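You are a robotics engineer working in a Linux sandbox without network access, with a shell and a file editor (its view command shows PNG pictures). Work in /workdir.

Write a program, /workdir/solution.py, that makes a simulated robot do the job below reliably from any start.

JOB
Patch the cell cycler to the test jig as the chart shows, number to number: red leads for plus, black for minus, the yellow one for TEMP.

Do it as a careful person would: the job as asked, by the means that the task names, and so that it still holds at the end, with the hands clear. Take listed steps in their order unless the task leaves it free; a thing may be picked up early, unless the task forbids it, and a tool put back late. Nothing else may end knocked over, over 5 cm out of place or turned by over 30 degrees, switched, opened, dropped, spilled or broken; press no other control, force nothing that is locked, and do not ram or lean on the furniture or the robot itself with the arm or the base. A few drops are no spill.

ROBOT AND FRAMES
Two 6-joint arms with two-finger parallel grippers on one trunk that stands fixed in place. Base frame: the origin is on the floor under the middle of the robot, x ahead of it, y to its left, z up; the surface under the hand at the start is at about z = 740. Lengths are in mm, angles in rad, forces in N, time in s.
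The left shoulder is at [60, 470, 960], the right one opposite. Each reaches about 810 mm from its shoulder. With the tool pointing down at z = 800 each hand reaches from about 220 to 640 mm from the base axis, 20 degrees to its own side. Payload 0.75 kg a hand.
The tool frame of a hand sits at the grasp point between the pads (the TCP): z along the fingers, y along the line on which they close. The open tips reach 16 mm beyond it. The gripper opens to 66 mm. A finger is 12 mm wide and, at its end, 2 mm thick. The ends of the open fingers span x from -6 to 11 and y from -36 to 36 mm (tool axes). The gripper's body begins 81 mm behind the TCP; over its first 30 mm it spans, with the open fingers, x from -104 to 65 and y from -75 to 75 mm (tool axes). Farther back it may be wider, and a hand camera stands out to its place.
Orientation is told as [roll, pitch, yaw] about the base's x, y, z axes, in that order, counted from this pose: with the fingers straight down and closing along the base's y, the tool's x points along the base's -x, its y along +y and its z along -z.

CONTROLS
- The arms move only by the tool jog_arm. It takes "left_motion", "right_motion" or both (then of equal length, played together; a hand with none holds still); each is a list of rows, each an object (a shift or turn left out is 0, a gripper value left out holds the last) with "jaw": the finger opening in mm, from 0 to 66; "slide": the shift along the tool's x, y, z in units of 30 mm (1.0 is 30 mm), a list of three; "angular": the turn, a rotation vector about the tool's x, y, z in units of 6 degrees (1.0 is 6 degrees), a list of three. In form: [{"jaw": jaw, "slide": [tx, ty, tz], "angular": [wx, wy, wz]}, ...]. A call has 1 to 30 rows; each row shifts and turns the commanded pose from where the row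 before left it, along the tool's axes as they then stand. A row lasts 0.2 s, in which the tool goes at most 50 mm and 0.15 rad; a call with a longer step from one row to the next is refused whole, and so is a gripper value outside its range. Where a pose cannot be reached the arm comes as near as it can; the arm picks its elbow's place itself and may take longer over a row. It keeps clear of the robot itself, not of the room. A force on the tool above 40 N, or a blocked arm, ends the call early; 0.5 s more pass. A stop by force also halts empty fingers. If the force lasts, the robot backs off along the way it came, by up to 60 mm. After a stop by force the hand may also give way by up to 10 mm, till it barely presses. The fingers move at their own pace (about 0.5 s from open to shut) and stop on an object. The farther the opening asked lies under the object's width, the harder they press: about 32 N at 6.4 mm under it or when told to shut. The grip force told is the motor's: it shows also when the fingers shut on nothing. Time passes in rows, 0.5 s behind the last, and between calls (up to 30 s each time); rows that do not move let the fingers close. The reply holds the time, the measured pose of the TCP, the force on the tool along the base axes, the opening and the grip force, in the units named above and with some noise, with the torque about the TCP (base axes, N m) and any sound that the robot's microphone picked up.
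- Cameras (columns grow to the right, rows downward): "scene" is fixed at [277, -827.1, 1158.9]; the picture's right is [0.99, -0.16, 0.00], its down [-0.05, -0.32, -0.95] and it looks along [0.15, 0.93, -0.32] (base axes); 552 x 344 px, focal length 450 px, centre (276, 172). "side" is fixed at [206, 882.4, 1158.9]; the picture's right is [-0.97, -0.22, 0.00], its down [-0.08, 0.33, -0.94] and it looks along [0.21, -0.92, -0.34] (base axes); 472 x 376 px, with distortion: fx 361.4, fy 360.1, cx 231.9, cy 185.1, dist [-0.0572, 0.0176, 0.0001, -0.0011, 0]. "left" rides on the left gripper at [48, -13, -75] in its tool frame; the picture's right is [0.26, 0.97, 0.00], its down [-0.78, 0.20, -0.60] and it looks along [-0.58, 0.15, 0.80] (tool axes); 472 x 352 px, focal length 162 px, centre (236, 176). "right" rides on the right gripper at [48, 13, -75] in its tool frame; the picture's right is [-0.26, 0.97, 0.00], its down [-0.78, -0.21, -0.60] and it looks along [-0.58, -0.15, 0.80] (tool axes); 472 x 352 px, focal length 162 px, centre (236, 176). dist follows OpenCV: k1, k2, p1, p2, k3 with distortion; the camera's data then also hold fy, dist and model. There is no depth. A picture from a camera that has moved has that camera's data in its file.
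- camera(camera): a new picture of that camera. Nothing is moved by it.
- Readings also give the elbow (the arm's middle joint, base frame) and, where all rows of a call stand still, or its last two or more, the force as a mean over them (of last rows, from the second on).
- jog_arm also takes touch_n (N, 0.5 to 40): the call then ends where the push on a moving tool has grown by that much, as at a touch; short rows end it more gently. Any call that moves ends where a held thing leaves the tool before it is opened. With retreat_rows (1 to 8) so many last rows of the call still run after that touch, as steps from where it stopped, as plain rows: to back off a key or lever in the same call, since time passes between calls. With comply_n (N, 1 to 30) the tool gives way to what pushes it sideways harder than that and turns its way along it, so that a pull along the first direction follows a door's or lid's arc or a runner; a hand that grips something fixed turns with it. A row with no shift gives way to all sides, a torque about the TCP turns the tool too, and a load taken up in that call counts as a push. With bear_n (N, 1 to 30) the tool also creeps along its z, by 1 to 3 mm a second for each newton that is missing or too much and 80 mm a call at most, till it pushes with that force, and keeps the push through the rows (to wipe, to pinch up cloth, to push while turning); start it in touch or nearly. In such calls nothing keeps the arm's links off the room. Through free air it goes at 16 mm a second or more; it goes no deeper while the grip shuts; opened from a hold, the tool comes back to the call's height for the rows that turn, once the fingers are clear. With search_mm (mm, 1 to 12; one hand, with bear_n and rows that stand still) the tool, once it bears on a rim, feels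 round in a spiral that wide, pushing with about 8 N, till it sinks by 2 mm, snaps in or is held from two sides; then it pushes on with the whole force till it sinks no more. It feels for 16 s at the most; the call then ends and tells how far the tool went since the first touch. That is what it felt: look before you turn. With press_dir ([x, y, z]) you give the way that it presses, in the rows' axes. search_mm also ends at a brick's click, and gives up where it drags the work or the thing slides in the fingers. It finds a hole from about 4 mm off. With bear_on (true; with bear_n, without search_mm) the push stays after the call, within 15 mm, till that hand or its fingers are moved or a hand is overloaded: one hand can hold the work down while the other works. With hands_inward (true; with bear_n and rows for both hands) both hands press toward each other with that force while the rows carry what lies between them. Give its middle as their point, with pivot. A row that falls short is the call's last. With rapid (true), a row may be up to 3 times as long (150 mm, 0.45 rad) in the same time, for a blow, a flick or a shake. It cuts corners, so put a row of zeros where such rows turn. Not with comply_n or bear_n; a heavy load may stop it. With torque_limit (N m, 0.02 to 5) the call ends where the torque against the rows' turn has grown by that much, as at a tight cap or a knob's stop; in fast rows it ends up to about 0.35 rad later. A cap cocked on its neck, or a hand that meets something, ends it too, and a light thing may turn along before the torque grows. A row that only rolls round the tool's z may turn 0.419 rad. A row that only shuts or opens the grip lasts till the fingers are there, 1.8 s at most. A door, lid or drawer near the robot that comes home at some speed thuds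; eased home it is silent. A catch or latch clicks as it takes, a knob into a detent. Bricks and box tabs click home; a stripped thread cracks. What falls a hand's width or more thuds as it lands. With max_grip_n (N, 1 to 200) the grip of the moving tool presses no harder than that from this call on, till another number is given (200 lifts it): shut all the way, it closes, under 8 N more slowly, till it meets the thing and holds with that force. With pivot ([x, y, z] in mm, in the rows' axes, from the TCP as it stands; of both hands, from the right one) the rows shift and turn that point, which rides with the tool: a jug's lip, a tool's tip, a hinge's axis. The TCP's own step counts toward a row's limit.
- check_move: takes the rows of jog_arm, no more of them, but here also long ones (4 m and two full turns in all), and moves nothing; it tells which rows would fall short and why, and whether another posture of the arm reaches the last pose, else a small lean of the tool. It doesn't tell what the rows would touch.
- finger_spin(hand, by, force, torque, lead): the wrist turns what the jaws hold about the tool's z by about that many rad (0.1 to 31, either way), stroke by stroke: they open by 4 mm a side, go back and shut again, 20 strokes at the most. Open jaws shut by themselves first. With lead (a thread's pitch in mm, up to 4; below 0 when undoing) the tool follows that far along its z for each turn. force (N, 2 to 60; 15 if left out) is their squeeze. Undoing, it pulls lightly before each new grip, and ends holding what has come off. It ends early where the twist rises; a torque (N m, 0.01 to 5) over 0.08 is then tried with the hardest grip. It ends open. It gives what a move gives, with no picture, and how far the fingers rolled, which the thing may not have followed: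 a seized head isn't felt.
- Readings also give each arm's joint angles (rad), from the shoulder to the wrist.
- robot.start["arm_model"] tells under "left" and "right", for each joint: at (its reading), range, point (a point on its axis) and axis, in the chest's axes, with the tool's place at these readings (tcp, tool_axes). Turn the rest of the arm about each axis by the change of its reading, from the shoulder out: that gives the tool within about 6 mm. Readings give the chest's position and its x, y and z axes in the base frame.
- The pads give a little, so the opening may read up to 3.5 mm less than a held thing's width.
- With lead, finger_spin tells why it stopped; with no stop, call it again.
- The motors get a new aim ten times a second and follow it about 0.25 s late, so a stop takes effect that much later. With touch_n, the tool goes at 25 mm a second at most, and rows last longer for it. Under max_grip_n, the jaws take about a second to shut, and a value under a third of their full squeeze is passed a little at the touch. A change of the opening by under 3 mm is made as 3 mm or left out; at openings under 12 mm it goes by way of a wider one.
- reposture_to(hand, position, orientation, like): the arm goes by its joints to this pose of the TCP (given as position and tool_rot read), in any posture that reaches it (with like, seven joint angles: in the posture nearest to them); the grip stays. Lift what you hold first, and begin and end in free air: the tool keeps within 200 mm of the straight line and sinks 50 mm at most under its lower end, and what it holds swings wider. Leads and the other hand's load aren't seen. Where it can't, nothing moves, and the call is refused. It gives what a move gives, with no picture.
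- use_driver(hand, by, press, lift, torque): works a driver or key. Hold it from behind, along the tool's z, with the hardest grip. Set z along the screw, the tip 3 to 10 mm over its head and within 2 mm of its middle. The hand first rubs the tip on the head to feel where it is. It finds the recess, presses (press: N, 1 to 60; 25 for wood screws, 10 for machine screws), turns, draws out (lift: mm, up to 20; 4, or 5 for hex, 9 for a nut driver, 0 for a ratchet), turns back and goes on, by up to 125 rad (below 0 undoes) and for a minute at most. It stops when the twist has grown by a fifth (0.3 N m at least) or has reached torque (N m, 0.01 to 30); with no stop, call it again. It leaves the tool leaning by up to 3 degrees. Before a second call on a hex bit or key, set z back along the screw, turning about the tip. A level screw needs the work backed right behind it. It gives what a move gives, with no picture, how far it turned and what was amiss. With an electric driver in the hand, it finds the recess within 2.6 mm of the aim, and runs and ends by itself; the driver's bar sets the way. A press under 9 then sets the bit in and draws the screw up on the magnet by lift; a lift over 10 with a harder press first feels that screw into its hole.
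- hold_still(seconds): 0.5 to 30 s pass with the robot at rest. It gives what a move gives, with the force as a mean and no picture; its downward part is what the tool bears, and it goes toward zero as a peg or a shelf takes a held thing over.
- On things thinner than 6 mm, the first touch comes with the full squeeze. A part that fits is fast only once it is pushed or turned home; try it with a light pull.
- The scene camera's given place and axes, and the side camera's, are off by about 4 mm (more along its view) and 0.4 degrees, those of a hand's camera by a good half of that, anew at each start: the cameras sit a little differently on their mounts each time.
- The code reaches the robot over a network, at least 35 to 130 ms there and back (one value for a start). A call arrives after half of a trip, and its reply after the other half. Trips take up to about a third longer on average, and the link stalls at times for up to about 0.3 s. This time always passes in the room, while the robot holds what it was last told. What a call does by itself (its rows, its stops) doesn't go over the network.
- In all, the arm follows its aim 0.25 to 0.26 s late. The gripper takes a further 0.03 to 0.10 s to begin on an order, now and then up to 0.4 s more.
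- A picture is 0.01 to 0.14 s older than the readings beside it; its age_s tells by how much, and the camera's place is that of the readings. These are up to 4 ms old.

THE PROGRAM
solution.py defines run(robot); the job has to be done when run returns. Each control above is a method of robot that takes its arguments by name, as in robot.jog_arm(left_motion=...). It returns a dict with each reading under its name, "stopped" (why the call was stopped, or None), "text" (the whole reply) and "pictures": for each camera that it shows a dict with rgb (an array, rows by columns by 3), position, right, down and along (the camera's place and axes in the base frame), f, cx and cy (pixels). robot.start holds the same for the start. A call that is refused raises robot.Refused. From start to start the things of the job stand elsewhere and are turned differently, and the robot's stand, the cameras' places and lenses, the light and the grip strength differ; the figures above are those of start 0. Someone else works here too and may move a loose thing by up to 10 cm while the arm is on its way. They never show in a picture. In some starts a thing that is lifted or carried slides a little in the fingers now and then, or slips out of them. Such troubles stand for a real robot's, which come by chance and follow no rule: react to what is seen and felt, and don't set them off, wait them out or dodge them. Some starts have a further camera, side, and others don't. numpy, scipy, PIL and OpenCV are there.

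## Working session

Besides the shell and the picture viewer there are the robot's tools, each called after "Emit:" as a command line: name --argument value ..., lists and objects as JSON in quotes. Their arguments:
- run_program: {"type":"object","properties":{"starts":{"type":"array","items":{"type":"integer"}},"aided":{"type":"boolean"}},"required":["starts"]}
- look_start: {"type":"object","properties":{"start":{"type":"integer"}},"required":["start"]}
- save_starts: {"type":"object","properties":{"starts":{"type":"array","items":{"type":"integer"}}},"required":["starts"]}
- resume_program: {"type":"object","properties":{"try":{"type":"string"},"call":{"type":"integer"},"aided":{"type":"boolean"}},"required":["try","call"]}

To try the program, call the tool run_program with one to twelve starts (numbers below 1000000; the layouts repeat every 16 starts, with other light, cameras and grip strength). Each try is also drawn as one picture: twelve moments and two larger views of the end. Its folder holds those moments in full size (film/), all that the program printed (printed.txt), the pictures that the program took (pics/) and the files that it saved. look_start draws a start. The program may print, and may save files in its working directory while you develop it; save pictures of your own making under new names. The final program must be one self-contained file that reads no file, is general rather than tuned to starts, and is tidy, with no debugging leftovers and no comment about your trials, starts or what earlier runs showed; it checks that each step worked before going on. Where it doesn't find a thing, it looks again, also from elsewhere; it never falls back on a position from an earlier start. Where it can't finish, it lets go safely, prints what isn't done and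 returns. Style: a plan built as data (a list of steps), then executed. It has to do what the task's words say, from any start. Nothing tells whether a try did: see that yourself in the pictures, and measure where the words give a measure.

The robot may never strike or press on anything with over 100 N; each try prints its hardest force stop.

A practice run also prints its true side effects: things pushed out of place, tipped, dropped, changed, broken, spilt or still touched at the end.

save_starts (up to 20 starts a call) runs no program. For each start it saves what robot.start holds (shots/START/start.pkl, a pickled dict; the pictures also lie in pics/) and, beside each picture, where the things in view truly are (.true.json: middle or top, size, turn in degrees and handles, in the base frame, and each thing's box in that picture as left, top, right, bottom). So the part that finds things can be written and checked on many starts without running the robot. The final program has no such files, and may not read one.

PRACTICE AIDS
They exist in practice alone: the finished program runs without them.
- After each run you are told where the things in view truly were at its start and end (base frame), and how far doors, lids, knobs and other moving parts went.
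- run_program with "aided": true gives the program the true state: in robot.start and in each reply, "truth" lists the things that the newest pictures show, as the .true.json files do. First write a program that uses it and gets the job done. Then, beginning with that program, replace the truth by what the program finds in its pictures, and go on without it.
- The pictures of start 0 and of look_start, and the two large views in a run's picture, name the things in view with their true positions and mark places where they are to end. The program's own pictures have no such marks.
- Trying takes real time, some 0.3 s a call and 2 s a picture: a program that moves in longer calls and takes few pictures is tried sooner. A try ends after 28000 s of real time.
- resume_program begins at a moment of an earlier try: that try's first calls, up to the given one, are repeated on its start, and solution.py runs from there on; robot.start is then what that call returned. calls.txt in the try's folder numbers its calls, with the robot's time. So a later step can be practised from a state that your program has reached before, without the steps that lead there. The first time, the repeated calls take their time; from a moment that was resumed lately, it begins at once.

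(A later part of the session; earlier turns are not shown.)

```bash
cd /workdir && ls && cat src/*.py > solution.py && wc solution.py && awk 'length>120' solution.py | head && python -m pyflakes solution.py; sed -n 1,140p solution.py
```

```text
bias.py
bias2.py
crop.py
dbg.py
dev.py
e1.py
e10.py
e2.py
e3.py
e4.py
e5.py
e6.py
e7.py
e8.py
e9.py
ed.py
film.py
fin.py
fin2.py
jam.py
jam2.py
jl.py
kin.py
last.sh
lib.py
logpics.py
mk.sh
mont.py
multi.py
old
ortho.py
pairs.py
pics
plot.py
r1.py
r2.py
r3.py
r4.py
rep.py
runs
seats.py
seeks.py
shots
show.py
slide.pkl
slide_data.py
slide_t.py
slide_t2.py
slow.py
solution.py
src
start0
sum.sh
t1.py
t10.py
t11.py
t12.py
t13.py
t14.py
t15.py
t16.py
t17.py
t18.py
t19.py
t2.py
t20.py
t21.py
t22.py
t3.py
t4.py
t5.py
t6.py
t7.py
t8.py
t9.py
v
wj.py
wp.py
wst.py
zt.py
 1407  8775 68699 solution.py
"""Patch the cell cycler to the test jig, number to number: red for plus, black for minus, yellow for TEMP.

For each lead, one hand picks a plug off the table and raises it, and the other takes the plug that then
hangs free. The left hand plugs into the cycler and the right one into the jig: each wipes its pin over
the socket until it catches, and pushes until it snaps. The hand cameras find the boxes and plugs, and
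every picture that shows sockets also corrects the arms' readings. Lengths are in mm, angles in rad.
"""
from collections import Counter
from contextlib import suppress
from itertools import product

import numpy as np
import cv2
from scipy.spatial.transform import Rotation

# ---------------------------------------------------------------- geometry

HANDS = ('left', 'right')
X, Y, Z = np.eye(3)
TOOL_DOWN = np.diag([-1., 1., -1.])
TOOL_IN_WRIST = np.array([[0., 0, 1], [0, 1, 0], [-1, 0, 0]])
UPPER_ARM = np.array([60., 0, 300])
FOREARM, HAND_LENGTH = 300., 199.7
SIDE = {'left': -1, 'right': 1}
deg = np.radians


def turn(vector):
    return cv2.Rodrigues(np.asarray(vector, float))[0]


def turn_vector(R):
    return Rotation.from_matrix(R).as_rotvec()


def unit(v):
    return v / (np.linalg.norm(v, axis=-1, keepdims=True) + 1e-12)


def norm(v):
    return np.linalg.norm(v, axis=-1)


def wrap(angle):
    return (angle + np.pi) % (2 * np.pi) - np.pi


def heading(yaw):
    return np.array([np.cos(yaw), np.sin(yaw), 0.])


class Chain:
    """Kinematics of one arm, with six joint angles from the shoulder out."""

    def __init__(self, hand, start):
        model = start['arm_model'][hand]
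        self.sign = SIDE[hand]
        self.shoulder = np.round(start['chest position']) + model['point'][1]
        self.low, self.high = np.delete(model['range'], 2, axis=0).T

    def pose(self, q):
        R = turn(self.sign * q[0] * Z) @ turn(q[1] * Y)
        p = self.shoulder + R @ UPPER_ARM
        R = R @ turn((q[2] - np.pi / 2) * Y)
        p = p + FOREARM * R[:, 0]
        R = R @ turn(self.sign * q[3] * X) @ turn(q[4] * Y) @ turn(self.sign * q[5] * X)
        return p + HAND_LENGTH * R[:, 0], R @ TOOL_IN_WRIST

    def joints(self, p, R, near=None):
        """Angles for a pose, the wrist bent as in `near`; out of reach the elbow is straight."""
        w = p - HAND_LENGTH * R[:, 2] - self.shoulder
        upper, crank = norm(UPPER_ARM), np.arctan2(UPPER_ARM[0], UPPER_ARM[2])
        bend = np.arccos(np.clip((w @ w - upper ** 2 - FOREARM ** 2) / (2 * upper * FOREARM), -1, 1))
        swing = np.arctan2(w[1], w[0])
        lean = (np.arctan2(norm(w[:2]), w[2])
                - np.arctan2(FOREARM * np.sin(bend), upper + FOREARM * np.cos(bend)))
        M = (turn(swing * Z) @ turn((lean + bend - np.pi / 2) * Y)).T @ R @ TOOL_IN_WRIST.T
        q = np.array([self.sign * swing, lean - crank, bend + crank,
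                      self.sign * np.arctan2(M[1, 0], -M[2, 0]), np.arccos(np.clip(M[0, 0], -1, 1)),
                      self.sign * np.arctan2(M[0, 1], M[0, 2])])
        other = np.r_[q[:3], wrap(q[3] + np.pi), -q[4], wrap(q[5] + np.pi)]
        return other if near is not None and norm(other - near) < norm(q - near) else q

    def jacobian(self, q, point=np.zeros(3)):
        """Shift of a tool-frame point (rows 0-2) and turn of the tool (rows 3-5) per joint."""
        p, R = self.pose(q)
        moved = [self.pose(q + step) for step in 1e-5 * np.eye(6)]
        return np.array([np.r_[a + B @ point - p - R @ point, turn_vector(B @ R.T)] for a, B in moved]).T / 1e-5


class View:
    """A picture and the pose of the camera that took it; pixel centres are whole numbers."""

    def __init__(self, picture, pose=None):
        self.picture = picture
        self.rgb = np.asarray(picture['rgb'], np.float32)
        self.focal = np.array([picture['f'], picture.get('fy', picture['f'])])
        self.centre = np.array([picture['cx'], picture['cy']]) - .5
        self.dist = picture.get('dist')
        self.p, self.R = pose or (np.array(picture['position'], float),
                                  np.array([picture[k] for k in ('right', 'down', 'along')], float).T)

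    def depth(self, points):
        return (points - self.p) @ self.R[:, 2]

    def pixel(self, points):
        c = (points - self.p) @ self.R
        xy = c[..., :2] / np.maximum(c[..., 2:], 1.)
        if self.dist is not None:
            k1, k2, p1, p2, k3 = self.dist
            x, y = xy[..., 0], xy[..., 1]
            r = x * x + y * y
            gain = 1 + k1 * r + k2 * r ** 2 + k3 * r ** 3
            xy = np.stack([x * gain + 2 * p1 * x * y + p2 * (r + 2 * x * x),
                           y * gain + p1 * (r + 2 * y * y) + 2 * p2 * x * y], -1)
        return xy * self.focal + self.centre

    def ray(self, uv):
        xy = (np.asarray(uv, float) - self.centre) / self.focal
        return unit(np.concatenate([xy, np.ones_like(xy[..., :1])], -1) @ self.R.T)

    def on_level(self, uv, z):
        ray = self.ray(uv)
        return self.p + ray * (z - self.p[2]) / ray[..., 2:]


def robust_step(r, J, prior, away, widths, trust=1.):
    """Least-squares step that discounts outliers, and the information matrix behind it."""
    step = np.zeros(len(away))
    for width in widths:
        weight = trust / (1 + ((r + J @ step) / width) ** 2) ** 2
        information = prior + J.T * weight @ J
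        step = -np.linalg.solve(information, prior @ away + J.T * weight @ r)
    return step, information


def sample(image, uv):
    """Bilinear values of an image at pixels of any shape; NaN outside."""
    count = uv[..., 0].size
    grid = np.zeros((count // 512 + 1, 512, 2), np.float32)
python3.13: No module named pyflakes
```

```bash
cd /workdir && sed -n 140,620p solution.py
```

```text
    grid = np.zeros((count // 512 + 1, 512, 2), np.float32)
    grid.reshape(-1, 2)[:count] = np.clip(uv, -9, 9999).reshape(-1, 2)
    values = cv2.remap(image, grid, None, cv2.INTER_LINEAR, borderValue=(np.nan,) * 4)
    return values.reshape(-1, *image.shape[2:])[:count].reshape(uv.shape[:-1] + image.shape[2:])


# ---------------------------------------------------------------- boxes and calibration

TABLE = 740.
BOXES = ('cycler', 'jig')
BOX_TOP = {'cycler': TABLE + 67.5, 'jig': TABLE + 42.5}
BOX_OUTLINE = {'cycler': ((-51, -142), (109, 98)), 'jig': ((-51, -142), (169, 98))}
SOCKETS = {f'{n}{pole}': (x, 115. - 46 * n) for pole, x in (('+', 21.), ('-', -21.)) for n in (1, 2, 3, 4)}
SOCKETS['TEMP'] = (-1., -115.)
PATTERN = np.array([complex(*xy) for xy in SOCKETS.values()])
SOCKET_RADIUS = 10.35
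COLOUR = {name: {'+': 'red', '-': 'black'}.get(name[-1], 'yellow') for name in SOCKETS}
ALL_SOCKETS = [(box, name) for box in BOXES for name in SOCKETS]
RING = np.array([heading(a) for a in np.arange(32) * np.pi / 16])

# Outline of the finger nearer to the hand's camera, and of the other: tool x, outward from the pad, tool z.
FINGER_EDGES = np.array([[(-22.1, 5.65, -44.14), (-.85, -.16, 15.76), (8.72, .35, 17.33), (16.65, 18.4, -23.08)],
                         [(-22.91, 6.23, -43.65), (-1.05, 0, 15.61), (8.81, .41, 16.31), (15.96, 15.32, -18.74)]])


def round_spots(rgb):
    """Colour and pixel of every red, yellow or dark elliptic spot."""
    r, g, b = np.moveaxis(rgb, -1, 0)
    value = rgb.max(-1)
    masks = {'red': (r > 1.35 * g) & (r > 1.2 * b) & (r > 60) & (g < 1.5 * b + 10),
             'yellow': (r > 1.3 * b) & (g > 1.2 * b) & (r > .9 * g) & (r > 80) & (r < 1.6 * g),
             'black': value < .62 * cv2.morphologyEx(value, cv2.MORPH_CLOSE, np.ones((31, 31)))}
    spots = []
    for colour, mask in masks.items():
        outlines, tree = cv2.findContours(mask.astype(np.uint8), cv2.RETR_CCOMP, cv2.CHAIN_APPROX_NONE)
        for k, outline in enumerate(outlines):
            if tree[0][k][3] < 0 and len(outline) >= 16:
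                centre, axes, _ = cv2.fitEllipse(outline)
                if min(axes) > max(5, .4 * max(axes)) and abs(
                        cv2.contourArea(outline) / (np.pi / 4 * axes[0] * axes[1]) - 1) < .08:
                    spots.append((colour, np.array(centre)))
    return spots


def rising_edges(image, uv, normal, reach):
    """Near each pixel, where the image brightens most along a normal, and whether it clearly does."""
    steps = np.arange(-reach - 1, reach + 1.01, .25)
    values = sample(image, uv[..., None, :] + steps[:, None] * normal[..., None, :])
    rise, steps = np.nan_to_num(values[..., 6:] - values[..., :-6]), steps[3:-3]
    peak, top = rise.argmax(-1), rise.max(-1)
    weight = np.maximum(rise - .5 * top[..., None], 0) * (abs(steps - steps[peak][..., None]) < 1.6)
    shift = weight @ steps / (weight.sum(-1) + 1e-9)
    return (uv + shift[..., None] * normal,
            np.isfinite(values).all(-1) & (top > 18) & (peak > 1) & (peak < len(steps) - 2))


def socket_edges(view, centres, reach):
    """Points on the sockets' rims: socket, place on the rim, pixel and outward normal."""
    rim = view.pixel(centres[:, None] + SOCKET_RADIUS * RING)
    spoke = rim - view.pixel(centres)[:, None]
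    tangent = np.roll(rim, -1, 1) - np.roll(rim, 1, 1)
    normal = unit(tangent[..., ::-1] * [1, -1])
    normal *= np.sign((spoke * normal).sum(-1, keepdims=True))
    uv, valid = rising_edges(view.rgb[..., 2], rim, normal, reach)
    valid &= ((view.depth(centres) > 30) & (norm(spoke).min(1) > 2.2))[:, None]
    return *np.nonzero(valid), uv[valid], normal[valid]


def rim_contrast(view, centres):
    """How clearly the picture shows a socket round each of these points (0 to 1)."""
    inner, outer = (sample(view.rgb[..., 2], view.pixel(centres[..., None, :] + radius * RING[::2]))
                    for radius in (SOCKET_RADIUS - 2.5, SOCKET_RADIUS + 2.5))
    return np.maximum(np.nan_to_num(np.clip((outer - inner) / (outer + 20) * 3, -1, 1)).mean(-1), 0) ** 2


def finger_outline(hand, opening, onward=0.):
    """Tool-frame points along the straight edges of both fingers."""
    spacing = np.linspace(.03, .95, 20), np.linspace(.2, .8, 6), np.linspace(.08, .95, 14)
    corners = (FINGER_EDGES + opening / 2 * Y) * [[[1, SIDE[hand], 1]], [[1, -SIDE[hand], 1]]]
    return np.concatenate([a + np.c_[u + onward] * (b - a)
                           for line in corners for a, b, u in zip(line, line[1:], spacing)])


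class World:
    """Kalman estimate of both boxes' places and of each arm's joint and camera errors."""

    ARM_SPREAD = np.r_[.02, .02, .02, .06, .06, .08,        # joint offsets
                       .002, .003, .003, .008, .008, .01,   # joint play, new after every long move
                       3., 3., 3.,                          # offset of the position reading
                       1.6, 1.6, 2.2, .005, .005, .005]     # camera mount
    BOX_SPREAD = np.array([60., 60., .3])

    def __init__(self, start):
        self.chain = {hand: Chain(hand, start) for hand in HANDS}
        self.mount = {}
        for hand in HANDS:
            tool = Rotation.from_euler('xyz', start[hand + '_tool_rot']).as_matrix() @ TOOL_DOWN
            self.mount[hand] = (np.array([47.65, 12.65 * SIDE[hand], -75.]),
                                turn(turn_vector(tool.T @ View(start['pictures'][hand]).R)))
        self.part = {'cycler': np.arange(3), 'jig': np.arange(3, 6),
                     'left': np.arange(6, 27), 'right': np.arange(27, 48)}
        self.state = np.zeros(48)
        self.cov = np.diag(np.r_[self.BOX_SPREAD, self.BOX_SPREAD, self.ARM_SPREAD, self.ARM_SPREAD] ** 2)
        self.found = set()

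    def tool(self, hand, q, state=None):
        """True pose of the tool at read joint angles."""
        e = (self.state if state is None else state)[self.part[hand]]
        p, R = self.chain[hand].pose(q + e[:6] + e[6:12])
        return p + e[12:15], R

    def joints(self, hand, p, R, near=None):
        """Joint readings at which the tool truly has this pose."""
        e = self.state[self.part[hand]]
        return self.chain[hand].joints(p - e[12:15], R, near) - e[:6] - e[6:12]

    def camera_in_tool(self, hand, state=None):
        e = (self.state if state is None else state)[self.part[hand]]
        return self.mount[hand][0] + e[15:18], turn(e[18:]) @ self.mount[hand][1]

    def camera(self, hand, q, state=None):
        p, R = self.tool(hand, q, state)
        offset, axes = self.camera_in_tool(hand, state)
        return p + R @ offset, R @ axes

    def box(self, box, state=None):
        x, y, yaw = (self.state if state is None else state)[self.part[box]]
        return np.array([x, y, BOX_TOP[box]]), turn(yaw * Z)

    def socket(self, box, name):
        p, R = self.box(box)
        return p + R[:, :2] @ SOCKETS[name]

    def sockets(self, state=None):
        local = np.array(list(SOCKETS.values()))
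        return np.concatenate([p + local @ R[:, :2].T for p, R in (self.box(b, state) for b in BOXES)])

    def beside_boxes(self, points):
        """Which points lie clear of both boxes, seen from above."""
        clear = np.ones(len(points), bool)
        for box, (low, high) in BOX_OUTLINE.items():
            p, R = self.box(box)
            local = (points - p) @ R[:, :2]
            clear &= ~((local > low) & (local < high)).all(1)
        return clear

    def on_table(self, points):
        return (points[:, 0] > 180) & (points[:, 1] < 360) & self.beside_boxes(points)

    def loosen(self, hand, travel):
        """The joints' play is known the less the farther they have moved."""
        play = self.part[hand][6:12]
        keep = np.exp(-travel / .25)
        self.state[play] *= keep
        self.cov[play] *= keep
        self.cov[:, play] *= keep
        self.cov[play, play] += (1 - keep ** 2) * self.ARM_SPREAD[6:12] ** 2

    def jostle(self, box, amount=1):
        """A box that was touched may have shifted a little."""
        self.cov[self.part[box], self.part[box]] += (amount * np.array([1.5, 1.5, .012])) ** 2

    def solve(self, hand, misfit, state=None, rounds=4):
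        """Robust iterated Kalman step for residuals given in standard deviations."""
        used = np.r_[np.arange(6), self.part[hand]]
        state = (self.state if state is None else state).copy()
        prior = np.linalg.inv(self.cov)
        for _ in range(rounds):
            r = misfit(state)
            J = np.zeros((len(r), len(state)))
            for k in used:
                nudged = state.copy()
                nudged[k] += 1e-5
                J[:, k] = (misfit(nudged) - r) / 1e-5
            step, information = robust_step(r, J, prior, state - self.state, (20, 8, 4, 2, 1, 1, 1))
            state += step
        return state, np.linalg.inv(information)

    def fit_mount(self, hand, view, opening):
        """Find how the camera sits on the hand from the outline of the open fingers."""
        points, grey = finger_outline(hand, opening), view.rgb.mean(-1)
        view.p, view.R = self.camera_in_tool(hand)
        uv = view.pixel(points).reshape(2, -1, 2)
        normal = unit(view.pixel(finger_outline(hand, opening, .01)) - view.pixel(points))[:, ::-1] * [1, -1]
        normal *= np.sign((normal * (uv - uv.mean(1, keepdims=True)).reshape(-1, 2)).sum(1, keepdims=True))
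        shifted = view.pixel(points - np.mgrid[-6:7., -6:7., -7:8.].reshape(3, -1).T[:, None])
        inner, outer = (sample(np.log(grey + 10), shifted + side * normal) for side in (-2, 2))
        uv, state = shifted[np.nan_to_num(np.clip(outer - inner, -.5, .5)).sum(1).argmax()], self.state

        def outline(s):
            view.p, view.R = self.camera_in_tool(hand, s)
            return view.pixel(points)

        for reach in (4., 2.5):
            found, valid = rising_edges(grey, uv, normal, reach)
            state, cov = self.solve(hand, lambda s: ((outline(s) - found) * normal).sum(1)[valid] / .6, state, 2)
            uv = outline(state)
        if (valid & (abs(((uv - found) * normal).sum(1)) < .6)).mean() > .6:
            self.state, self.cov = state, cov

    def find_boxes(self, hand, q, view):
        """Match the socket pattern to the round spots of a picture; returns the boxes seen."""
        spots = round_spots(view.rgb)
        if len(spots) < 5:
            return []
        uv = np.array([s[1] for s in spots])
        alike = np.array([[COLOUR[name] == s[0] for s in spots] for name in SOCKETS])
        index, pixels, seen = [], [], []
        for b, box in enumerate(BOXES):
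            places = view.on_level(uv, BOX_TOP[box])
            around = np.nan_to_num(sample(view.rgb, view.pixel(places[:, None] + 14 * RING)))
            r, g, bl = np.median(around, axis=1).T
            fits = alike & (view.ray(uv)[:, 2] < -.2) & ((bl > 1.3 * r) == (box == 'jig')) & (g < 1.25 * bl)
            w = places[:, 0] + 1j * places[:, 1]
            pairs, best = np.argwhere(fits), (0,)
            for i, m in pairs:
                for j, n in pairs[pairs[:, 0] > i]:
                    spin = (w[n] - w[m]) / (PATTERN[j] - PATTERN[i])
                    if abs(abs(spin) - 1) < .2 and spin.real > 0:
                        origin = w[m] - spin * PATTERN[i]
                        gap = np.where(fits, abs((origin + spin * PATTERN)[:, None] - w), 99)
                        score = np.maximum(0, 1 - (gap.min(1) / 9) ** 2).sum()
                        if score > best[0]:
                            best = (score, origin, spin, gap)
            if best[0] < 4.5:
                continue
            _, origin, spin, gap = best
            hit = np.flatnonzero(gap.min(1) < 9)
            if 8 not in hit and len(set(hit % 4)) < 4:
                continue
            part, place = self.part[box], np.array([origin.real, origin.imag, np.angle(spin)])
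            if box not in self.found:
                self.state[part] = place
                self.cov[part], self.cov[:, part] = 0, 0
                self.cov[part, part] = self.BOX_SPREAD ** 2
                self.found.add(box)
            seen.append(box)
            index += list(9 * b + hit)
            pixels += list(uv[gap.argmin(1)[hit]])

        def misfit(state, spread):
            view.p, view.R = self.camera(hand, q, state)
            return (view.pixel(self.sockets(state)[index]) - pixels).ravel() / spread

        if seen:
            rough, _ = self.solve(hand, lambda s: misfit(s, 6.))
            self.state, self.cov = self.solve(hand, lambda s: misfit(s, 1.5), rough)
            view.p, view.R = self.camera(hand, q)
        return seen

    def best_shift(self, view):
        """The shift of the camera, by up to a centimetre, that lays the sockets best on the picture."""
        centres = self.sockets()
        centres = centres[(view.depth(centres) > 30) & np.isfinite(sample(view.rgb[..., 2], view.pixel(centres)))]
        centres = centres[np.argsort(norm(centres - view.p))[:6]]
        shifts = np.mgrid[-10:11:2., -10:11:2., -8:9:1.].reshape(3, -1).T
        return shifts[(rim_contrast(view, centres - shifts[:, None]).sum(1) - norm(shifts) / 60).argmax()]

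    def search_box(self, box, view):
        """Take a box to stand where its sockets show best, within a hand's width of its last place."""
        part = self.part[box]
        rims = rim_contrast(view, self.box(box)[0] + np.mgrid[-240:241:2., -240:241:2., :1].T[0])
        changes = np.mgrid[-110:111:2.5, -110:111:2.5, -.6:.6:.025].reshape(3, -1).T
        places = np.c_[changes @ [1, 1j, 0]] + np.c_[np.exp(1j * (self.state[part[2]] + changes[:, 2]))] * PATTERN
        self.state[part] += changes[sample(rims, np.dstack([places.real, places.imag]) / 2 + 120).sum(1).argmax()]
        self.jostle(box, 3)

    def track(self, hand, q, view):
        """Refine the estimate on the sockets' rims; returns the share of each rim that fits."""
        self.cov[np.arange(6), np.arange(6)] += np.tile([.1, .1, .0005], 2) ** 2
        shown, state, cov = np.zeros(len(ALL_SOCKETS)), self.state, self.cov
        view.p = view.p + self.best_shift(view)
        for reach in (3.5, 2.):
            socket, place, uv, normal = socket_edges(view, self.sockets(state), reach)
            if len(socket) < 25:
                shown[:] = 0
                break

            def misfit(s):
                view.p, view.R = self.camera(hand, q, s)
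                rim = self.sockets(s)[socket] + SOCKET_RADIUS * RING[place]
                return ((view.pixel(rim) - uv) * normal).sum(1) / .9

            state, cov = self.solve(hand, misfit, state, rounds=2)
            shown = np.bincount(socket[abs(misfit(state)) < .8], minlength=len(shown)) / len(RING)
        if (shown > .55).sum() >= 2 or shown.max() > .7:
            self.state, self.cov = state, cov
        else:
            shown[:] = 0
        view.p, view.R = self.camera(hand, q)
        return dict(zip(ALL_SOCKETS, shown))


# ---------------------------------------------------------------- seeing plugs

PIN_TIP, BODY_FRONT = 26., 12.                   # along a plug, from its middle
PLUG_RADIUS = 5.6
GRIP = -11.                                      # where the fingers hold it
SEEN = .58                                       # least score of a match that counts

# A finger as two convex pieces: tool x, distance outward from the pad, tool z.
FINGER = [np.array(piece, float) for piece in (
    [(8, 0, 16), (-4, 0, 16), (8, 2.5, 16), (-4, 2.5, 16), (19, 5.5, -38), (19, 22, -38),
     (-29, 8, -57), (-29, 28, -57), (12, 8, -60), (12, 28, -60)],
    [(19, 5.5, -38), (19, 24, -38), (26, 6, -47), (26, 28, -47), (27, 7, -56), (27, 30, -56),
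     (20, 8, -80), (20, 30, -80), (-29, 8, -57), (-29, 28, -57), (-29, 8, -100), (-29, 30, -100)])]

# Stretches of a plug's outline: along, across, and the outward direction in the same terms.
OUTLINE = np.array(
    [[(s, side * PLUG_RADIUS, 0, side) for s in along]
     for along in ((-15, -12, -8, -4), (1, 4, 7, 10)) for side in (-1, 1)]
    + [[(s, side * r, 0, side) for s, r in ((-20, 3.4), (-22, 3.), (-24, 2.7), (-27.5, 1.6))] for side in (-1, 1)]
    + [[(BODY_FRONT, side * r, 1, 0) for r in (3., 3.6, 4.2, 4.8)] for side in (-1, 1)]
    + [[(s, side * 1.7, 0, side) for s in (17, 19, 21)] + [(PIN_TIP - .1, side * .5, 1, 0)] for side in (-1, 1)])
PIN = slice(8, 10)

# Body, cable sleeve and pin as convex pieces.
PLUG_PIECES = [np.concatenate([s * X + r * np.roll(RING, 1, 1) for s, r in piece]) for piece in (
    ((-17.1, 5.53), (12.2, 5.53)), ((-25.6, 2.38), (-17.1, 3.9)), ((12.2, 1.63), (24., 1.63), (25.8, .92)))]
SCATTER = np.random.default_rng(0).uniform(-1, 1, (240, 5)) * (np.arange(240) > 0)[:, None]


def ramp(value, low, high):
    return np.clip((value - low) / (high - low), 0, 1)


def colour_maps(rgb):
    """For each lead colour, how much every pixel looks like it (0 to 1)."""
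    r, g, b = np.moveaxis(cv2.GaussianBlur(rgb, (0, 0), .6) + 6, -1, 0)
    hue = (g - b) / np.maximum(r - b, 1)
    return {'red': ramp(r / g, 1.15, 1.6) * ramp(r / b, 1.1, 1.4) * ramp(hue, .5, .3),
            'yellow': ramp(g / b, 1.2, 1.55) * ramp(r / g, .8, .95) * ramp(hue, .35, .55),
            'black': (ramp(g / r, 1.75, 1.35) * ramp(r / g, 1.6, 1.25) * ramp(b / r, 1.9, 1.5)
                      * ramp(g / b, 1.5, 1.25) * ramp(g, 140, 95))}


def finger_mask(picture, camera, opening):
    """Pixels that the hand's own fingers cover."""
    view = View(picture, camera)
    mask = np.zeros(view.rgb.shape[:2], np.uint8)
    for side in (-1, 1):
        for piece in FINGER:
            corners = view.pixel((piece + opening / 2 * Y) * [1, side, 1])
            cv2.fillConvexPoly(mask, cv2.convexHull(np.round(corners).astype(np.int32)), 1)
    return mask > 0


def beyond_body(points):
    """Which plug-frame points are not on the body's sides, where the fingers cast their shade."""
    return (points[:, 0] < -17) | (points[:, 0] > BODY_FRONT)


class Plug:
    """A plug's colour, its middle, the direction of its pin and how well it was seen."""

    def __init__(self, colour, centre, axis, score=0.):
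        self.colour, self.centre, self.axis, self.score = colour, centre, axis, score

    def at(self, along):
        return self.centre + along * self.axis

    def seen_from(self, p, R):
        return Plug(self.colour, R.T @ (self.centre - p), R.T @ self.axis, self.score)

    @property
    def yaw(self):
        return np.arctan2(self.axis[1], self.axis[0])


class HandView(View):
    """A hand camera's picture, prepared for matching plugs; the fingers are left out."""

    def __init__(self, picture, pose, camera, opening):
        super().__init__(picture, pose)
        hidden = np.where(finger_mask(picture, camera, opening), np.nan, 0).astype(np.float32)
        self.shade = np.log(cv2.GaussianBlur(self.rgb, (0, 0), .5) + 15) + hidden[..., None]
        self.like = {colour: like + hidden for colour, like in colour_maps(self.rgb).items()}

    def evidence(self, colour, centres, axes, gap):
        """Per pose and point of the outline: how clearly the picture shows that edge (0 to 1)."""
        across = unit(np.cross(axes, centres - self.p))
        lip = np.cross(axes, across) * np.sign(((centres - self.p) * axes).sum(1) + BODY_FRONT)[:, None]
        frame = np.stack([axes, across, lip], 1)
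        s, t, ds, dt = OUTLINE.reshape(-1, 4).T
        bulge = np.sqrt(PLUG_RADIUS ** 2 - t * t) * (s == BODY_FRONT)

        def values(image, outward):
            points = centres[:, None] + np.c_[s + outward * ds, t + outward * dt, bulge] @ frame
            return sample(image, self.pixel(points).reshape(-1, *OUTLINE.shape[:2], 2))

        contrast = norm(values(self.shade, gap) - values(self.shade, -gap))
        like = values(self.like[colour], -2.2)
        beyond = np.nan_to_num(values(self.like[colour], 2.6))
        like = like * (1 - .5 * beyond)
        like[:, PIN] = 1 - .7 * like[:, PIN]
        return like * np.tanh(contrast / .3) * (1 + .2 * contrast)

    def match(self, colour, centres, axes, gap=1.8):
        """How well plugs at these poses fit the picture; about 1 for a clear one."""
        parts = np.nan_to_num(self.evidence(colour, centres, axes, gap), nan=.25).mean(-1)
        return np.exp(np.log(parts + .05).mean(-1)) - .05

    def score(self, plug):
        return self.match(plug.colour, plug.centre[None], plug.axis[None])[0]

    def refine(self, plug, shifts, leans=()):
        """The best fitting pose within the given shifts of the middle and changes of the axis."""
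        shifts, leans = np.array(shifts), np.reshape(leans, (-1, 3))
        centre, axis = plug.centre, plug.axis
        for scale, gap in ((1, 1.8), (.6, 1.5), (.35, 1.1), (.2, .8), (.1, .7)):
            centres = centre + scale * SCATTER[:, :len(shifts)] @ shifts
            axes = unit(axis + scale * SCATTER[:, 5 - len(leans):] @ leans)
            best = np.argsort(-self.match(plug.colour, centres, axes, gap))[:5]
            centre, axis = centres[best].mean(0), unit(axes[best].mean(0))
        return Plug(plug.colour, centre, axis, self.score(Plug(plug.colour, centre, axis)))

    def frame(self, plug):
        """A plug's axes: along it, across the line of sight, and away from the camera."""
        side = unit(np.cross(plug.centre - self.p, plug.axis))
        return np.array([plug.axis, side, np.cross(plug.axis, side)])

    def silhouette(self, centre, frame):
        """A plug's outline, a point to each pixel of its length: plug-frame points and picture normals."""
        points, normals, body = [], [], None
        for piece in PLUG_PIECES:
            uv = self.pixel(centre + piece @ frame).astype(np.float32)
            hull = cv2.convexHull(uv, returnPoints=False).ravel()
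            piece, uv = piece[np.r_[hull, hull[0]]], uv[np.r_[hull, hull[0]]]
            sides = np.diff(uv, axis=0)
            length = np.r_[0, np.cumsum(norm(sides))]
            for u in np.interp(np.arange(length[-1] - .1), length, np.arange(len(uv))):
                k = int(u)
                if body is None or cv2.pointPolygonTest(body, (uv[k] + (u - k) * sides[k]).tolist(), True) < -1.5:
                    points.append(piece[k] + (u - k) * (piece[k + 1] - piece[k]))
                    normals.append(unit(sides[k])[::-1] * [1, -1])
            body = uv if body is None else body
        return np.array(points), np.array(normals)

    def edges(self, uv, normal, reach):
        """The strongest change of colour along each normal, and how far to trust it (0 to 1)."""
        steps = np.arange(-reach - 1.5, reach + 1.51, .25)
        values = sample(self.rgb, uv[:, None] + steps[:, None] * normal[:, None])
        change, steps = np.nan_to_num(norm(values[:, 4:] - values[:, :-4])), steps[2:-2]
        near = change * (abs(steps) <= reach)
        peak, top = steps[near.argmax(1)], near.max(1)
        weight = np.maximum(change - .5 * top[:, None], 0) * (abs(steps - peak[:, None]) < 1.1)
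        return uv + np.c_[weight @ steps / (weight.sum(1) + 1e-9)] * normal, ramp(top, 12, 60) * (abs(peak) < reach)

    def measure(self, plug, spread):
        """Fit a near plug's outline to the picture's edges; `spread` is the doubt of its distance and tilt."""
        start = self.frame(plug)
        x, prior = np.zeros(6), np.diag(np.array([3, 1.5, *spread, .04, .15]) ** -2.)

        def pose(x):
            frame = turn([0, x[3], x[4]]) @ start
            return plug.at(GRIP) + x[:3] @ start - GRIP * frame[0], frame

        def outline(x):
            centre, frame = pose(x)
            return self.pixel(centre + points @ frame) + x[5] * normal

        for reach in (3, 2, 1.5, 1.5):
            points, normal = self.silhouette(*pose(x))
            found, trust = self.edges(outline(x), normal, reach)
            trust *= beyond_body(points)
            r, *nudged = (((outline(x + dx) - found) * normal).sum(1) / .35 for dx in 1e-4 * np.eye(7, 6, -1))
            x = x + robust_step(r, (nudged - r).T / 1e-4, prior, x, (8, 4, 2, 1.5, 1.5), trust ** 2)[0]
        centre, frame = pose(x)
        return Plug(plug.colour, centre, frame[0], plug.score)

    def fit(self, plug):
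        """How much of a near plug's pin and sleeve lies on edges of the picture (0 to 1)."""
        frame = self.frame(plug)
        points, normal = self.silhouette(plug.centre, frame)
        uv = self.pixel(plug.centre + points @ frame)
        found, trust = self.edges(uv, normal, 1.5)
        along = unit(self.pixel(plug.at(5)) - self.pixel(plug.centre))
        return np.average(trust * np.exp(-(((uv - found) * normal).sum(1) / .6) ** 2),
                          weights=beyond_body(points) * (1 + 2 * abs(normal @ along)))

    def without_glints(self, colour, size):
```

```bash
cd /workdir && sed -n 620,1020p solution.py
```

```text
    def without_glints(self, colour, size):
        """A colour's map with narrow gaps closed; `size` is in pixels a millimetre."""
        return cv2.morphologyEx(np.nan_to_num(self.like[colour]), cv2.MORPH_CLOSE, np.ones((int(5 * size) | 1,) * 2))

    def lying_plugs(self, colour, level, inside):
        """Plugs of one colour on a level surface, at places for which inside() holds."""
        size = self.focal[0] / max(self.p[2] - level, 60)
        like = self.without_glints(colour, size)
        solid = cv2.blur(like, (int(6 * size) | 1,) * 2) > .6
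        stride = max(1, int(2.4 * size))
        seeds = np.argwhere(solid[::stride, ::stride])[:, ::-1] * stride
        seeds = self.on_level(seeds[self.ray(seeds)[:, 2] < -.55], level + PLUG_RADIUS)
        seeds = seeds[inside(seeds)]
        around = sample(self.shade, self.pixel(seeds[:, None] + 10 * RING))
        apart = np.nan_to_num(norm(around - sample(self.shade, self.pixel(seeds))[:, None]), nan=1) > .2
        along = sample(like, self.pixel(seeds[:, None] + 9 * RING)) > .4
        seed, way = np.nonzero(np.roll(apart, 8, 1) & np.roll(apart, -8, 1) & along & np.roll(along, 16, 1))
        centres, axes, plugs = seeds[seed], RING[way], []
        score = self.match(colour, centres, axes) if len(seed) else np.zeros(1)
        while score.max() > .45:
            k = score.argmax()
            ways = [self.refine(Plug(colour, centres[k] + shift * axes[k], way * axes[k]),
                                [2.5 * X, 2.5 * Y], .12 * np.cross(Z, axes[k])) for way, shift in ((1, 0), (-1, -8))]
            plugs.append(max(ways, key=lambda plug: plug.score + .3 * self.shine(plug)))
            offset = centres - centres[k]
            score[(abs(offset @ axes[k]) < 28) & (norm(np.cross(offset, axes[k])) < 8)] = 0
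        return [plug for plug in plugs if plug.score > SEEN]

    def shine(self, plug):
        """How much whiter the pin is than the body."""
        pin, body = (sample(self.shade, self.pixel(plug.at(np.c_[along]))).min(1).mean()
                     for along in ([16, 19, 22], [-9, -3, 3]))
        return np.nan_to_num(pin - body)

    def crowded(self, plug):
        """Whether another lead runs so close beside a lying plug that the fingers would take it along."""
        along, across = np.array([[15, 18, 21], [-24, -27, -30]]), np.c_[[-1, 1]] * np.arange(6, 14.1, .5)
        points = plug.at(along[..., None, None, None]) + across[..., None] * np.cross(Z, plug.axis) - 4 * Z
        return np.nan_to_num(sample(sum(self.like.values()), self.pixel(points))).max(-1).mean(1).min(0).max() > .65

    def stands(self, colour, socket):
        """Whether a plug of this colour stands in a socket."""
        body = np.mgrid[6:27:4, -2.5:3:2.5].reshape(2, -1).T @ [Z, unit(np.cross(Z, socket - self.p))]
        return np.nan_to_num(sample(self.like[colour], self.pixel(socket + body))).mean() > .55

    def blobs(self, colour, distance):
        """How much each pixel lies in a patch of this colour that is about as wide as a plug."""
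        size = self.focal[0] / distance
        solid = cv2.blur(self.without_glints(colour, size), (int(10 * size) | 1,) * 2)
        return solid - .8 * cv2.morphologyEx(solid, cv2.MORPH_OPEN, np.ones((int(24 * size) | 1,) * 2))

    def follow(self, plug, reach, lean=.06):
        """A free plug's pose in this picture, when it is known within a few millimetres."""
        ahead = unit(plug.centre - self.p)
        side = unit(np.cross(plug.axis, ahead))
        centres = plug.centre + np.mgrid[-reach:reach + 1, -reach:reach + 1].reshape(2, -1).T @ [side, plug.axis]
        best = centres[self.match(plug.colour, centres, np.tile(plug.axis, (len(centres), 1))).argmax()]
        return self.refine(Plug(plug.colour, best, plug.axis), [6 * ahead, 1.2 * side, 1.5 * plug.axis], lean * side)


def hanging_plug(views, colour, near):
    """The plug that hangs near a place, from two pictures taken well apart."""
    blobs = [view.blobs(colour, view.depth(near)) for view in views]

    def cover(points):
        return np.prod([np.nan_to_num(sample(b, view.pixel(points))) for b, view in zip(blobs, views)], 0)

    seeds = near + np.mgrid[-60:61:2., -60:61:2., -40:61:3.].reshape(3, -1).T
    seeds = seeds[np.argsort(-cover(seeds))[:900]]
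    leans = np.mgrid[-1:1.01:.125, -1:1.01:.125].reshape(2, -1).T
    axes = np.array([turn([*lean, 0]) @ -Z for lean in leans if norm(lean) <= 1])
    seeds, axes = np.repeat(seeds, len(axes), 0), np.tile(axes, (len(seeds), 1))
    best = np.argsort(-cover(seeds) - cover(seeds - 11 * axes) - cover(seeds + 11 * axes))[:6000]
    centres, axes = (seeds + 4 * axes)[best], axes[best]
    best = np.prod([view.match(colour, centres, axes) for view in views], 0).argmax()
    plugs = [view.follow(Plug(colour, centres[best], axes[best]), 4, .15) for view in views]
    rays = [unit(plug.centre - view.p) for plug, view in zip(plugs, views)]
    axis = unit(np.cross(*(np.cross(ray, plug.axis) for ray, plug in zip(rays, plugs))))
    across = [np.eye(3) - np.outer(ray, ray) for ray in rays]
    centre = np.linalg.solve(sum(across), sum(A @ view.p for A, view in zip(across, views)))
    return Plug(colour, centre, -axis * np.sign(axis[2]), min(plug.score for plug in plugs))


# ---------------------------------------------------------------- moving the arms

TILT = deg(33)                                               # of a held plug against the tool's x
STIFFNESS = 1000. * np.array([350, 200, 600, 100, 150, 40])  # N mm per rad, for each joint
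STILL = np.array([.4, .4, .6, 4, 2, 4]) / 1000               # joint steps too small to be worth taking


class Mishap(Exception):
    """Something did not work; the step goes on from whatever the hands then hold."""


def picking(yaw, tilt=TILT):
    """Tool axes to take a lying plug; the camera is on the pin's side and looks down."""
    return turn(yaw * Z) @ turn(-tilt * Y) @ turn(np.pi * Z) @ TOOL_DOWN


def plugging(yaw):
    """Tool axes to hold a plug pin down; the camera is underneath and looks ahead."""
    return turn(yaw * Z) @ turn((TILT - np.pi / 2) * Y) @ TOOL_DOWN


class Arm:
    """One arm: its readings, the joint angles it aims at, and the plug it holds (tool frame)."""

    def __init__(self, robot, world, hand):
        self.robot, self.world, self.hand = robot, world, hand
        self.chain, self.inward = world.chain[hand], SIDE[hand]
        self.other = self.plug = self.q = None
        self.faults, self.trim, self.snapped = 0, 0., False
        self.read(robot.start)
        self.aim = self.q

    def read(self, reply):
        p, angles, joints, self.force, self.torque, self.opening = (
            np.array(reply[f'{self.hand}_{key}'])
            for key in ('position', 'tool_rot', 'joint angles', 'force', 'wrist_torque', 'grip_width'))
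        q = self.chain.joints(p, Rotation.from_euler('xyz', angles).as_matrix() @ TOOL_DOWN, np.delete(joints, 2))
        if self.q is not None:
            self.world.loosen(self.hand, abs(q - self.q).max())
        self.q = q

    @property
    def pose(self):
        return self.world.tool(self.hand, self.q)

    @property
    def outward(self):
        return heading(self.chain.sign * self.q[0])

    def on_plug(self, along):
        p, R = self.pose
        return p + R @ self.plug.at(along)

    def look(self, find=False):
        reply = self.robot.camera(camera=self.hand)
        self.snapped |= 'snap' in reply['text']
        picture = reply['pictures'][self.hand]
        view = HandView(picture, self.world.camera(self.hand, self.q),
                        self.world.camera_in_tool(self.hand), self.opening)
        if find:
            self.world.fit_mount(self.hand, View(picture), self.opening)
            self.world.find_boxes(self.hand, self.q, view)
        view.rims = self.world.track(self.hand, self.q, view)
        return view

    def reaches(self, p, R):
        q = self.world.joints(self.hand, p, R)
        return q[2] > .45 and (q > self.chain.low + .1).all() and (q < self.chain.high - .1).all()

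    def lag(self, q):
        """Reading minus aim of each joint, after it rose (row 0) or fell (row 1)."""
        reach = norm((self.chain.pose(q)[0] - self.chain.shoulder)[:2])
        sag = [np.interp(reach, (350, 550, 680), values) + 1000 * self.trim for values in ((-1, 2.5, 8), (28, 41, 58))]
        return np.array([[-3, sag[0], -3, -5, -8, -6], [4, sag[1], 15, 7, 6, 7]]) / 1000

    def gauge(self):
        """After the hand has sunk through free air, note how far the shoulder lags in this posture."""
        self.trim = np.clip(self.trim + (self.q - self.aim - self.lag(self.q)[0])[1], -.015, .015)

    def aims(self, path):
        """Aims that lead the joints along a path in spite of their friction."""
        q, lag, aims = self.q, self.q - self.aim, []
        for goal in path:
            moves = abs(goal - q) > STILL
            q, lag = np.where(moves, goal, q), np.where(moves, np.where(goal > q, *self.lag(goal)), lag)
            aims.append(q - lag)
        return aims

    def line(self, p, R, count):
        p0, R0 = self.pose
        spin, path = turn_vector(R0.T @ R), [self.q]
        for u in eased(count):
            path.append(self.world.joints(self.hand, p0 + u * (p - p0), R0 @ turn(u * spin), path[-1]))
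        return path[1:]

    def rows(self, aims):
        (p, R), rows = self.chain.pose(self.aim), []
        for to, axes in map(self.chain.pose, aims):
            spin = turn_vector(R.T @ axes)
            count = 1 + int(max(norm(to - p) / 48, norm(spin) / .145))
            rows += [{'slide': ((R @ turn(spin * k / count)).T @ (to - p) / count / 30).tolist(),
                      'angular': (spin / count / deg(6)).tolist()} for k in range(count)]
            p, R = to, axes
        return rows

    def note(self, reply, pressing=False):
        """Take in a reply; a lost plug is a mishap, and so is a stop unless the hand was pressing."""
        both = self, self.other
        self.snapped |= 'snap' in reply['text']
        for arm in both:
            arm.read(reply)
        if reply['stopped'] or 'out of reach' in reply['text']:
            for arm in both:
                arm.relax()
        lost = [arm for arm in both if arm.plug and arm.opening < 1]
        for arm in lost:
            arm.plug = None
        if lost:
            raise Mishap('a plug slipped from the fingers')
        if reply['stopped'] and not pressing:
            raise Mishap(reply['stopped'])
        return reply

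    def relax(self):
        """Set a known aim at which the arm rests where it is, after the robot has changed it."""
        self.aim = self.q
        with suppress(self.robot.Refused):
            self.read(self.reposture(self.q - self.lag(self.q).mean(0)))

    def reposture(self, aim):
        p, R = self.chain.pose(aim)
        reply = self.robot.reposture_to(
            hand=self.hand, position=p.tolist(), like=np.insert(aim, 2, 0).tolist(),
            orientation=Rotation.from_matrix(R @ TOOL_DOWN).as_euler('xyz').tolist())
        self.aim = aim
        return reply

    def travel(self, p, R):
        """Go by the joints, through free air."""
        q = self.world.joints(self.hand, np.asarray(p, float), R)
        if min(q[4], self.q[4]) < .25:
            with suppress(self.robot.Refused):
                return self.note(self.reposture(self.aims([q])[0]))
        steps = eased(3 + int(8 * abs(q - self.q).max() + norm(p - self.pose[0]) / 50))
        return jog({self: self.aims([self.q + u * (q - self.q) for u in steps])})

    def move(self, p, R=None, **options):
        return move({self: (np.asarray(p, float), self.pose[1] if R is None else R)}, **options)

    def settle(self, p, R):
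        """Close in on a pose nearby, learning from each miss how far the joints lag here."""
        goal = self.world.joints(self.hand, p, R, self.q)
        lag = self.lag(goal)
        for k in range(7):
            if norm(p - self.pose[0]) < 1.3 + .3 * k:
                break
            way, moves = ((goal < self.q).astype(int), np.arange(6)), abs(goal - self.q) > 2 * STILL
            aim = np.where(moves, goal - lag[way], self.aim)
            jog({self: [self.aim + u * (aim - self.aim) for u in (.5, .85, 1)]})
            lag[way] += .7 * moves * (self.q - goal)

    def jaw(self, opening):
        if opening:
            self.plug = None
        jog({self: [self.aim]}, opening)

    def bear(self, p, R, force):
        """Go to a pose close by while bearing down with this force."""
        goal = self.world.joints(self.hand, p, R, self.q)
        rising = ramp(goal - self.q, -2 * STILL, 2 * STILL)
        rising[1] = 1
        rose, fell = self.lag(goal)
        aim = goal - fell - rising * (rose - fell) - force * self.chain.jacobian(goal, 10 * Z)[2] / STIFFNESS
        return jog({self: [self.aim + u * (aim - self.aim) for u in (.5, .85, 1)]}, pressing=True)

    def press(self, force, thrust=0.):
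        """Set the motors' torques so that the fingertips bear down, and outward, with these forces."""
        excess = self.force - force * Z + thrust * self.outward
        torques = self.chain.jacobian(self.q).T @ np.r_[excess, 1000 * self.torque]
        return jog({self: [self.aim + u * torques / STIFFNESS for u in (.6, 1)]}, pressing=True)

    def wipe(self, shift, stroke):
        """Slide the pin lightly to one side, the wrist at rest; the sinking shoulder sets the force."""
        J = self.chain.jacobian(self.q, self.plug.at(PIN_TIP))[:3, :3]
        across = unit(stroke * J[:, 0])
        aim = (self.q - np.where([stroke > 0, 1, 0, 0, 0, 0], *self.lag(self.q)))[:3]
        aim += np.linalg.solve(J, shift + abs(stroke) * across) + 1.8 * (across - Z) @ J / STIFFNESS[:3]
        aim = np.r_[aim, self.aim[3:]]
        jog({self: [(self.aim + aim) / 2, aim]})
        self.trim += .5 * np.clip(self.force[2] - 4.6, -2, 2) * abs(J[2, 1]) / STIFFNESS[1]


def eased(count):
    u = np.arange(1, count + 1) / count
    return u * u * (3 - 2 * u)


def jog(aims, jaw=None, pressing=False):
    """Play each given arm's aims, all at the same time."""
    rows = {arm.hand + '_motion': arm.rows(path) for arm, path in aims.items()}
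    count = max(map(len, rows.values()))
    grip = {} if jaw is None else {'jaw': jaw}
    rows = {key: [{**row, **grip} for row in some + [{}] * (count - len(some))] for key, some in rows.items()}
    for arm, path in aims.items():
        arm.aim = path[-1]
    for first in range(0, count, 30):
        arm.note(arm.robot.jog_arm(**{key: some[first:first + 30] for key, some in rows.items()}), pressing)
    if any(len(arm.rows([arm.q])) > 2 for arm in aims):
        raise Mishap('an arm did not follow its path')


def move(goals, step=25, jaw=None):
    """Take each given arm along a straight line to its pose."""
    count = 3 + int(max(max(1.5 * norm(p - arm.pose[0]) / step, 11 * norm(turn_vector(arm.pose[1].T @ R)))
                        for arm, (p, R) in goals.items()))
    return jog({arm: arm.aims(arm.line(p, R, count)) for arm, (p, R) in goals.items()}, jaw)


# ---------------------------------------------------------------- the steps

HELD_AXIS = np.array([np.cos(TILT), 0, np.sin(TILT)])
HELD_DEPTH = np.cross(HELD_AXIS, Y)
HELD_CENTRE = -GRIP * HELD_AXIS + 3.5 * HELD_DEPTH
HANDOVER = np.array([350., 10., 935.])       # where the free plug of a raised lead hangs
FAULTS = 2                                   # so many failures with one grip, and the plug is taken anew
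LOOKOUTS = [('left', 335, 200), ('right', 335, -110), ('left', 260, 130), ('right', 260, -170),
            ('left', 390, 270), ('right', 390, -220)]
# Ways to take a lying plug: turn against it, tilt and cost. Held without tilt, it has to be taken anew.
PICKS = [(askew, TILT, abs(askew)) for askew in (0, .12, -.12, .24, -.24)] + [(0, 0, .2), (np.pi, 0, .2)]
HANDOVER_VIEWS = [(.1, .1), (.75, .3), (.45, .7), (-.2, .5), (1.1, .6)]     # yaw and dip of the hand
# Rounds of pushing a plug: how far beyond the socket the grip is steered, and the forces.
PUSHES = ([(.5, (16, 21, 23, 24))] + [(lean, (19, 22, 24)) for lean in (2.5, -2.5, 4.2, -4)]
          + [(lean, (22, 26, 28)) for lean in (1.5, -1)])
HOME = 14.3                                  # how deep a pin goes into its socket


class Job:
    """The left hand serves the cycler and the right one the jig; each step takes the sockets' name."""

    def __init__(self, robot):
        self.world = World(robot.start)
        self.arms = left, right = [Arm(robot, self.world, hand) for hand in HANDS]
        left.other, right.other = right, left
        self.box = dict(zip(self.arms, BOXES))
        self.seated, self.tried = set(), []

    @property
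    def holders(self):
        return [arm for arm in self.arms if arm.plug]

    def parked(self, arm):
        return np.array([330, 40 - 290 * arm.inward, 930]), plugging(0)

    def pin_down(self, arm, yaw):
        return plugging(yaw * arm.inward) @ turn(np.pi * Z * (arm.plug.axis[0] < 0))

    def abreast(self, arm):
        return np.array([380, 10 - 120 * arm.inward, 950]), self.pin_down(arm, .3)

    def aloft(self, arm):
        return HANDOVER + [-10, -35 * arm.inward, 330], self.pin_down(arm, .5)

    def below(self, arm):
        """Under the raised hand and a little behind it, so that the cable runs in front of the gripper."""
        return HANDOVER + [-30, -10 * arm.inward, 45], self.pin_down(arm, .4)

    def overlooking(self, arm, offset):
        return self.world.box(self.box[arm])[0] + offset, plugging(.3 * arm.inward) @ turn(.6 * Y)

    def over(self, arm, name, offset):
        """The tool's pose that has the held plug upright and its tip at this offset from a socket."""
        socket = self.world.socket(self.box[arm], name)
        x, y, _ = socket - arm.chain.shoulder
        R = plugging(np.arctan2(y, x) - .4 * arm.inward) @ turn(np.clip(np.cross(arm.plug.axis, HELD_AXIS), -.1, .1))
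        return socket + offset - R @ arm.plug.at(PIN_TIP), R

    def offset(self, arm, name, along=PIN_TIP):
        return arm.on_plug(along) - self.world.socket(self.box[arm], name)

    def shown(self, view, box):
        """How many sockets of a box a picture shows where they are expected."""
        return sum(view.rims[box, name] > .4 for name in SOCKETS)

    # ---- finding the boxes

    def survey(self, _):
        """Find both boxes, and calibrate each arm on their sockets from several sides."""
        for arm in self.arms:
            arm.note(arm.reposture(arm.q))
            arm.move([330, -300 * arm.inward, 1000], jaw=66)
        for arm, y in zip(self.arms, (170, -100)):
            seen = 0
            for x, inward, z, yaw, tilt in ((490, 50, 920, .2, TILT), (470, -40, 880, -.5, TILT - .15),
                                            (480, 110, 880, .4, TILT), (470, 0, 980, 0, TILT),
                                            (520, -70, 940, -.2, TILT - .3), (420, 0, 920, 0, TILT)):
                if seen < 3 or self.box[arm] not in self.world.found:
                    arm.travel([x, y + inward * arm.inward, z], picking(yaw * arm.inward, tilt))
                    view = arm.look(find=True)
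                    seen += any(self.shown(view, box) > 3 for box in BOXES)
            arm.travel(*self.parked(arm))
            if not seen or self.box[arm] not in self.world.found:
                raise Mishap(f'the {self.box[arm]} is not in sight')

    def sight_boxes(self):
        """Look from above for boxes that are no longer where they were."""
        for back, aside in ((110, 0), (170, 50), (70, -50)):
            move({arm: self.overlooking(arm, [-back, aside, 150]) for arm in self.arms})
            for arm, box in self.box.items():
                state, cov = self.world.state.copy(), self.world.cov.copy()
                self.world.search_box(box, arm.look())
                if self.shown(arm.look(), box) < 5:
                    self.world.state, self.world.cov = state, cov
                    break
            else:
                return
        raise Mishap(f'the {box} is not in sight')

    # ---- taking a lead by one plug
```

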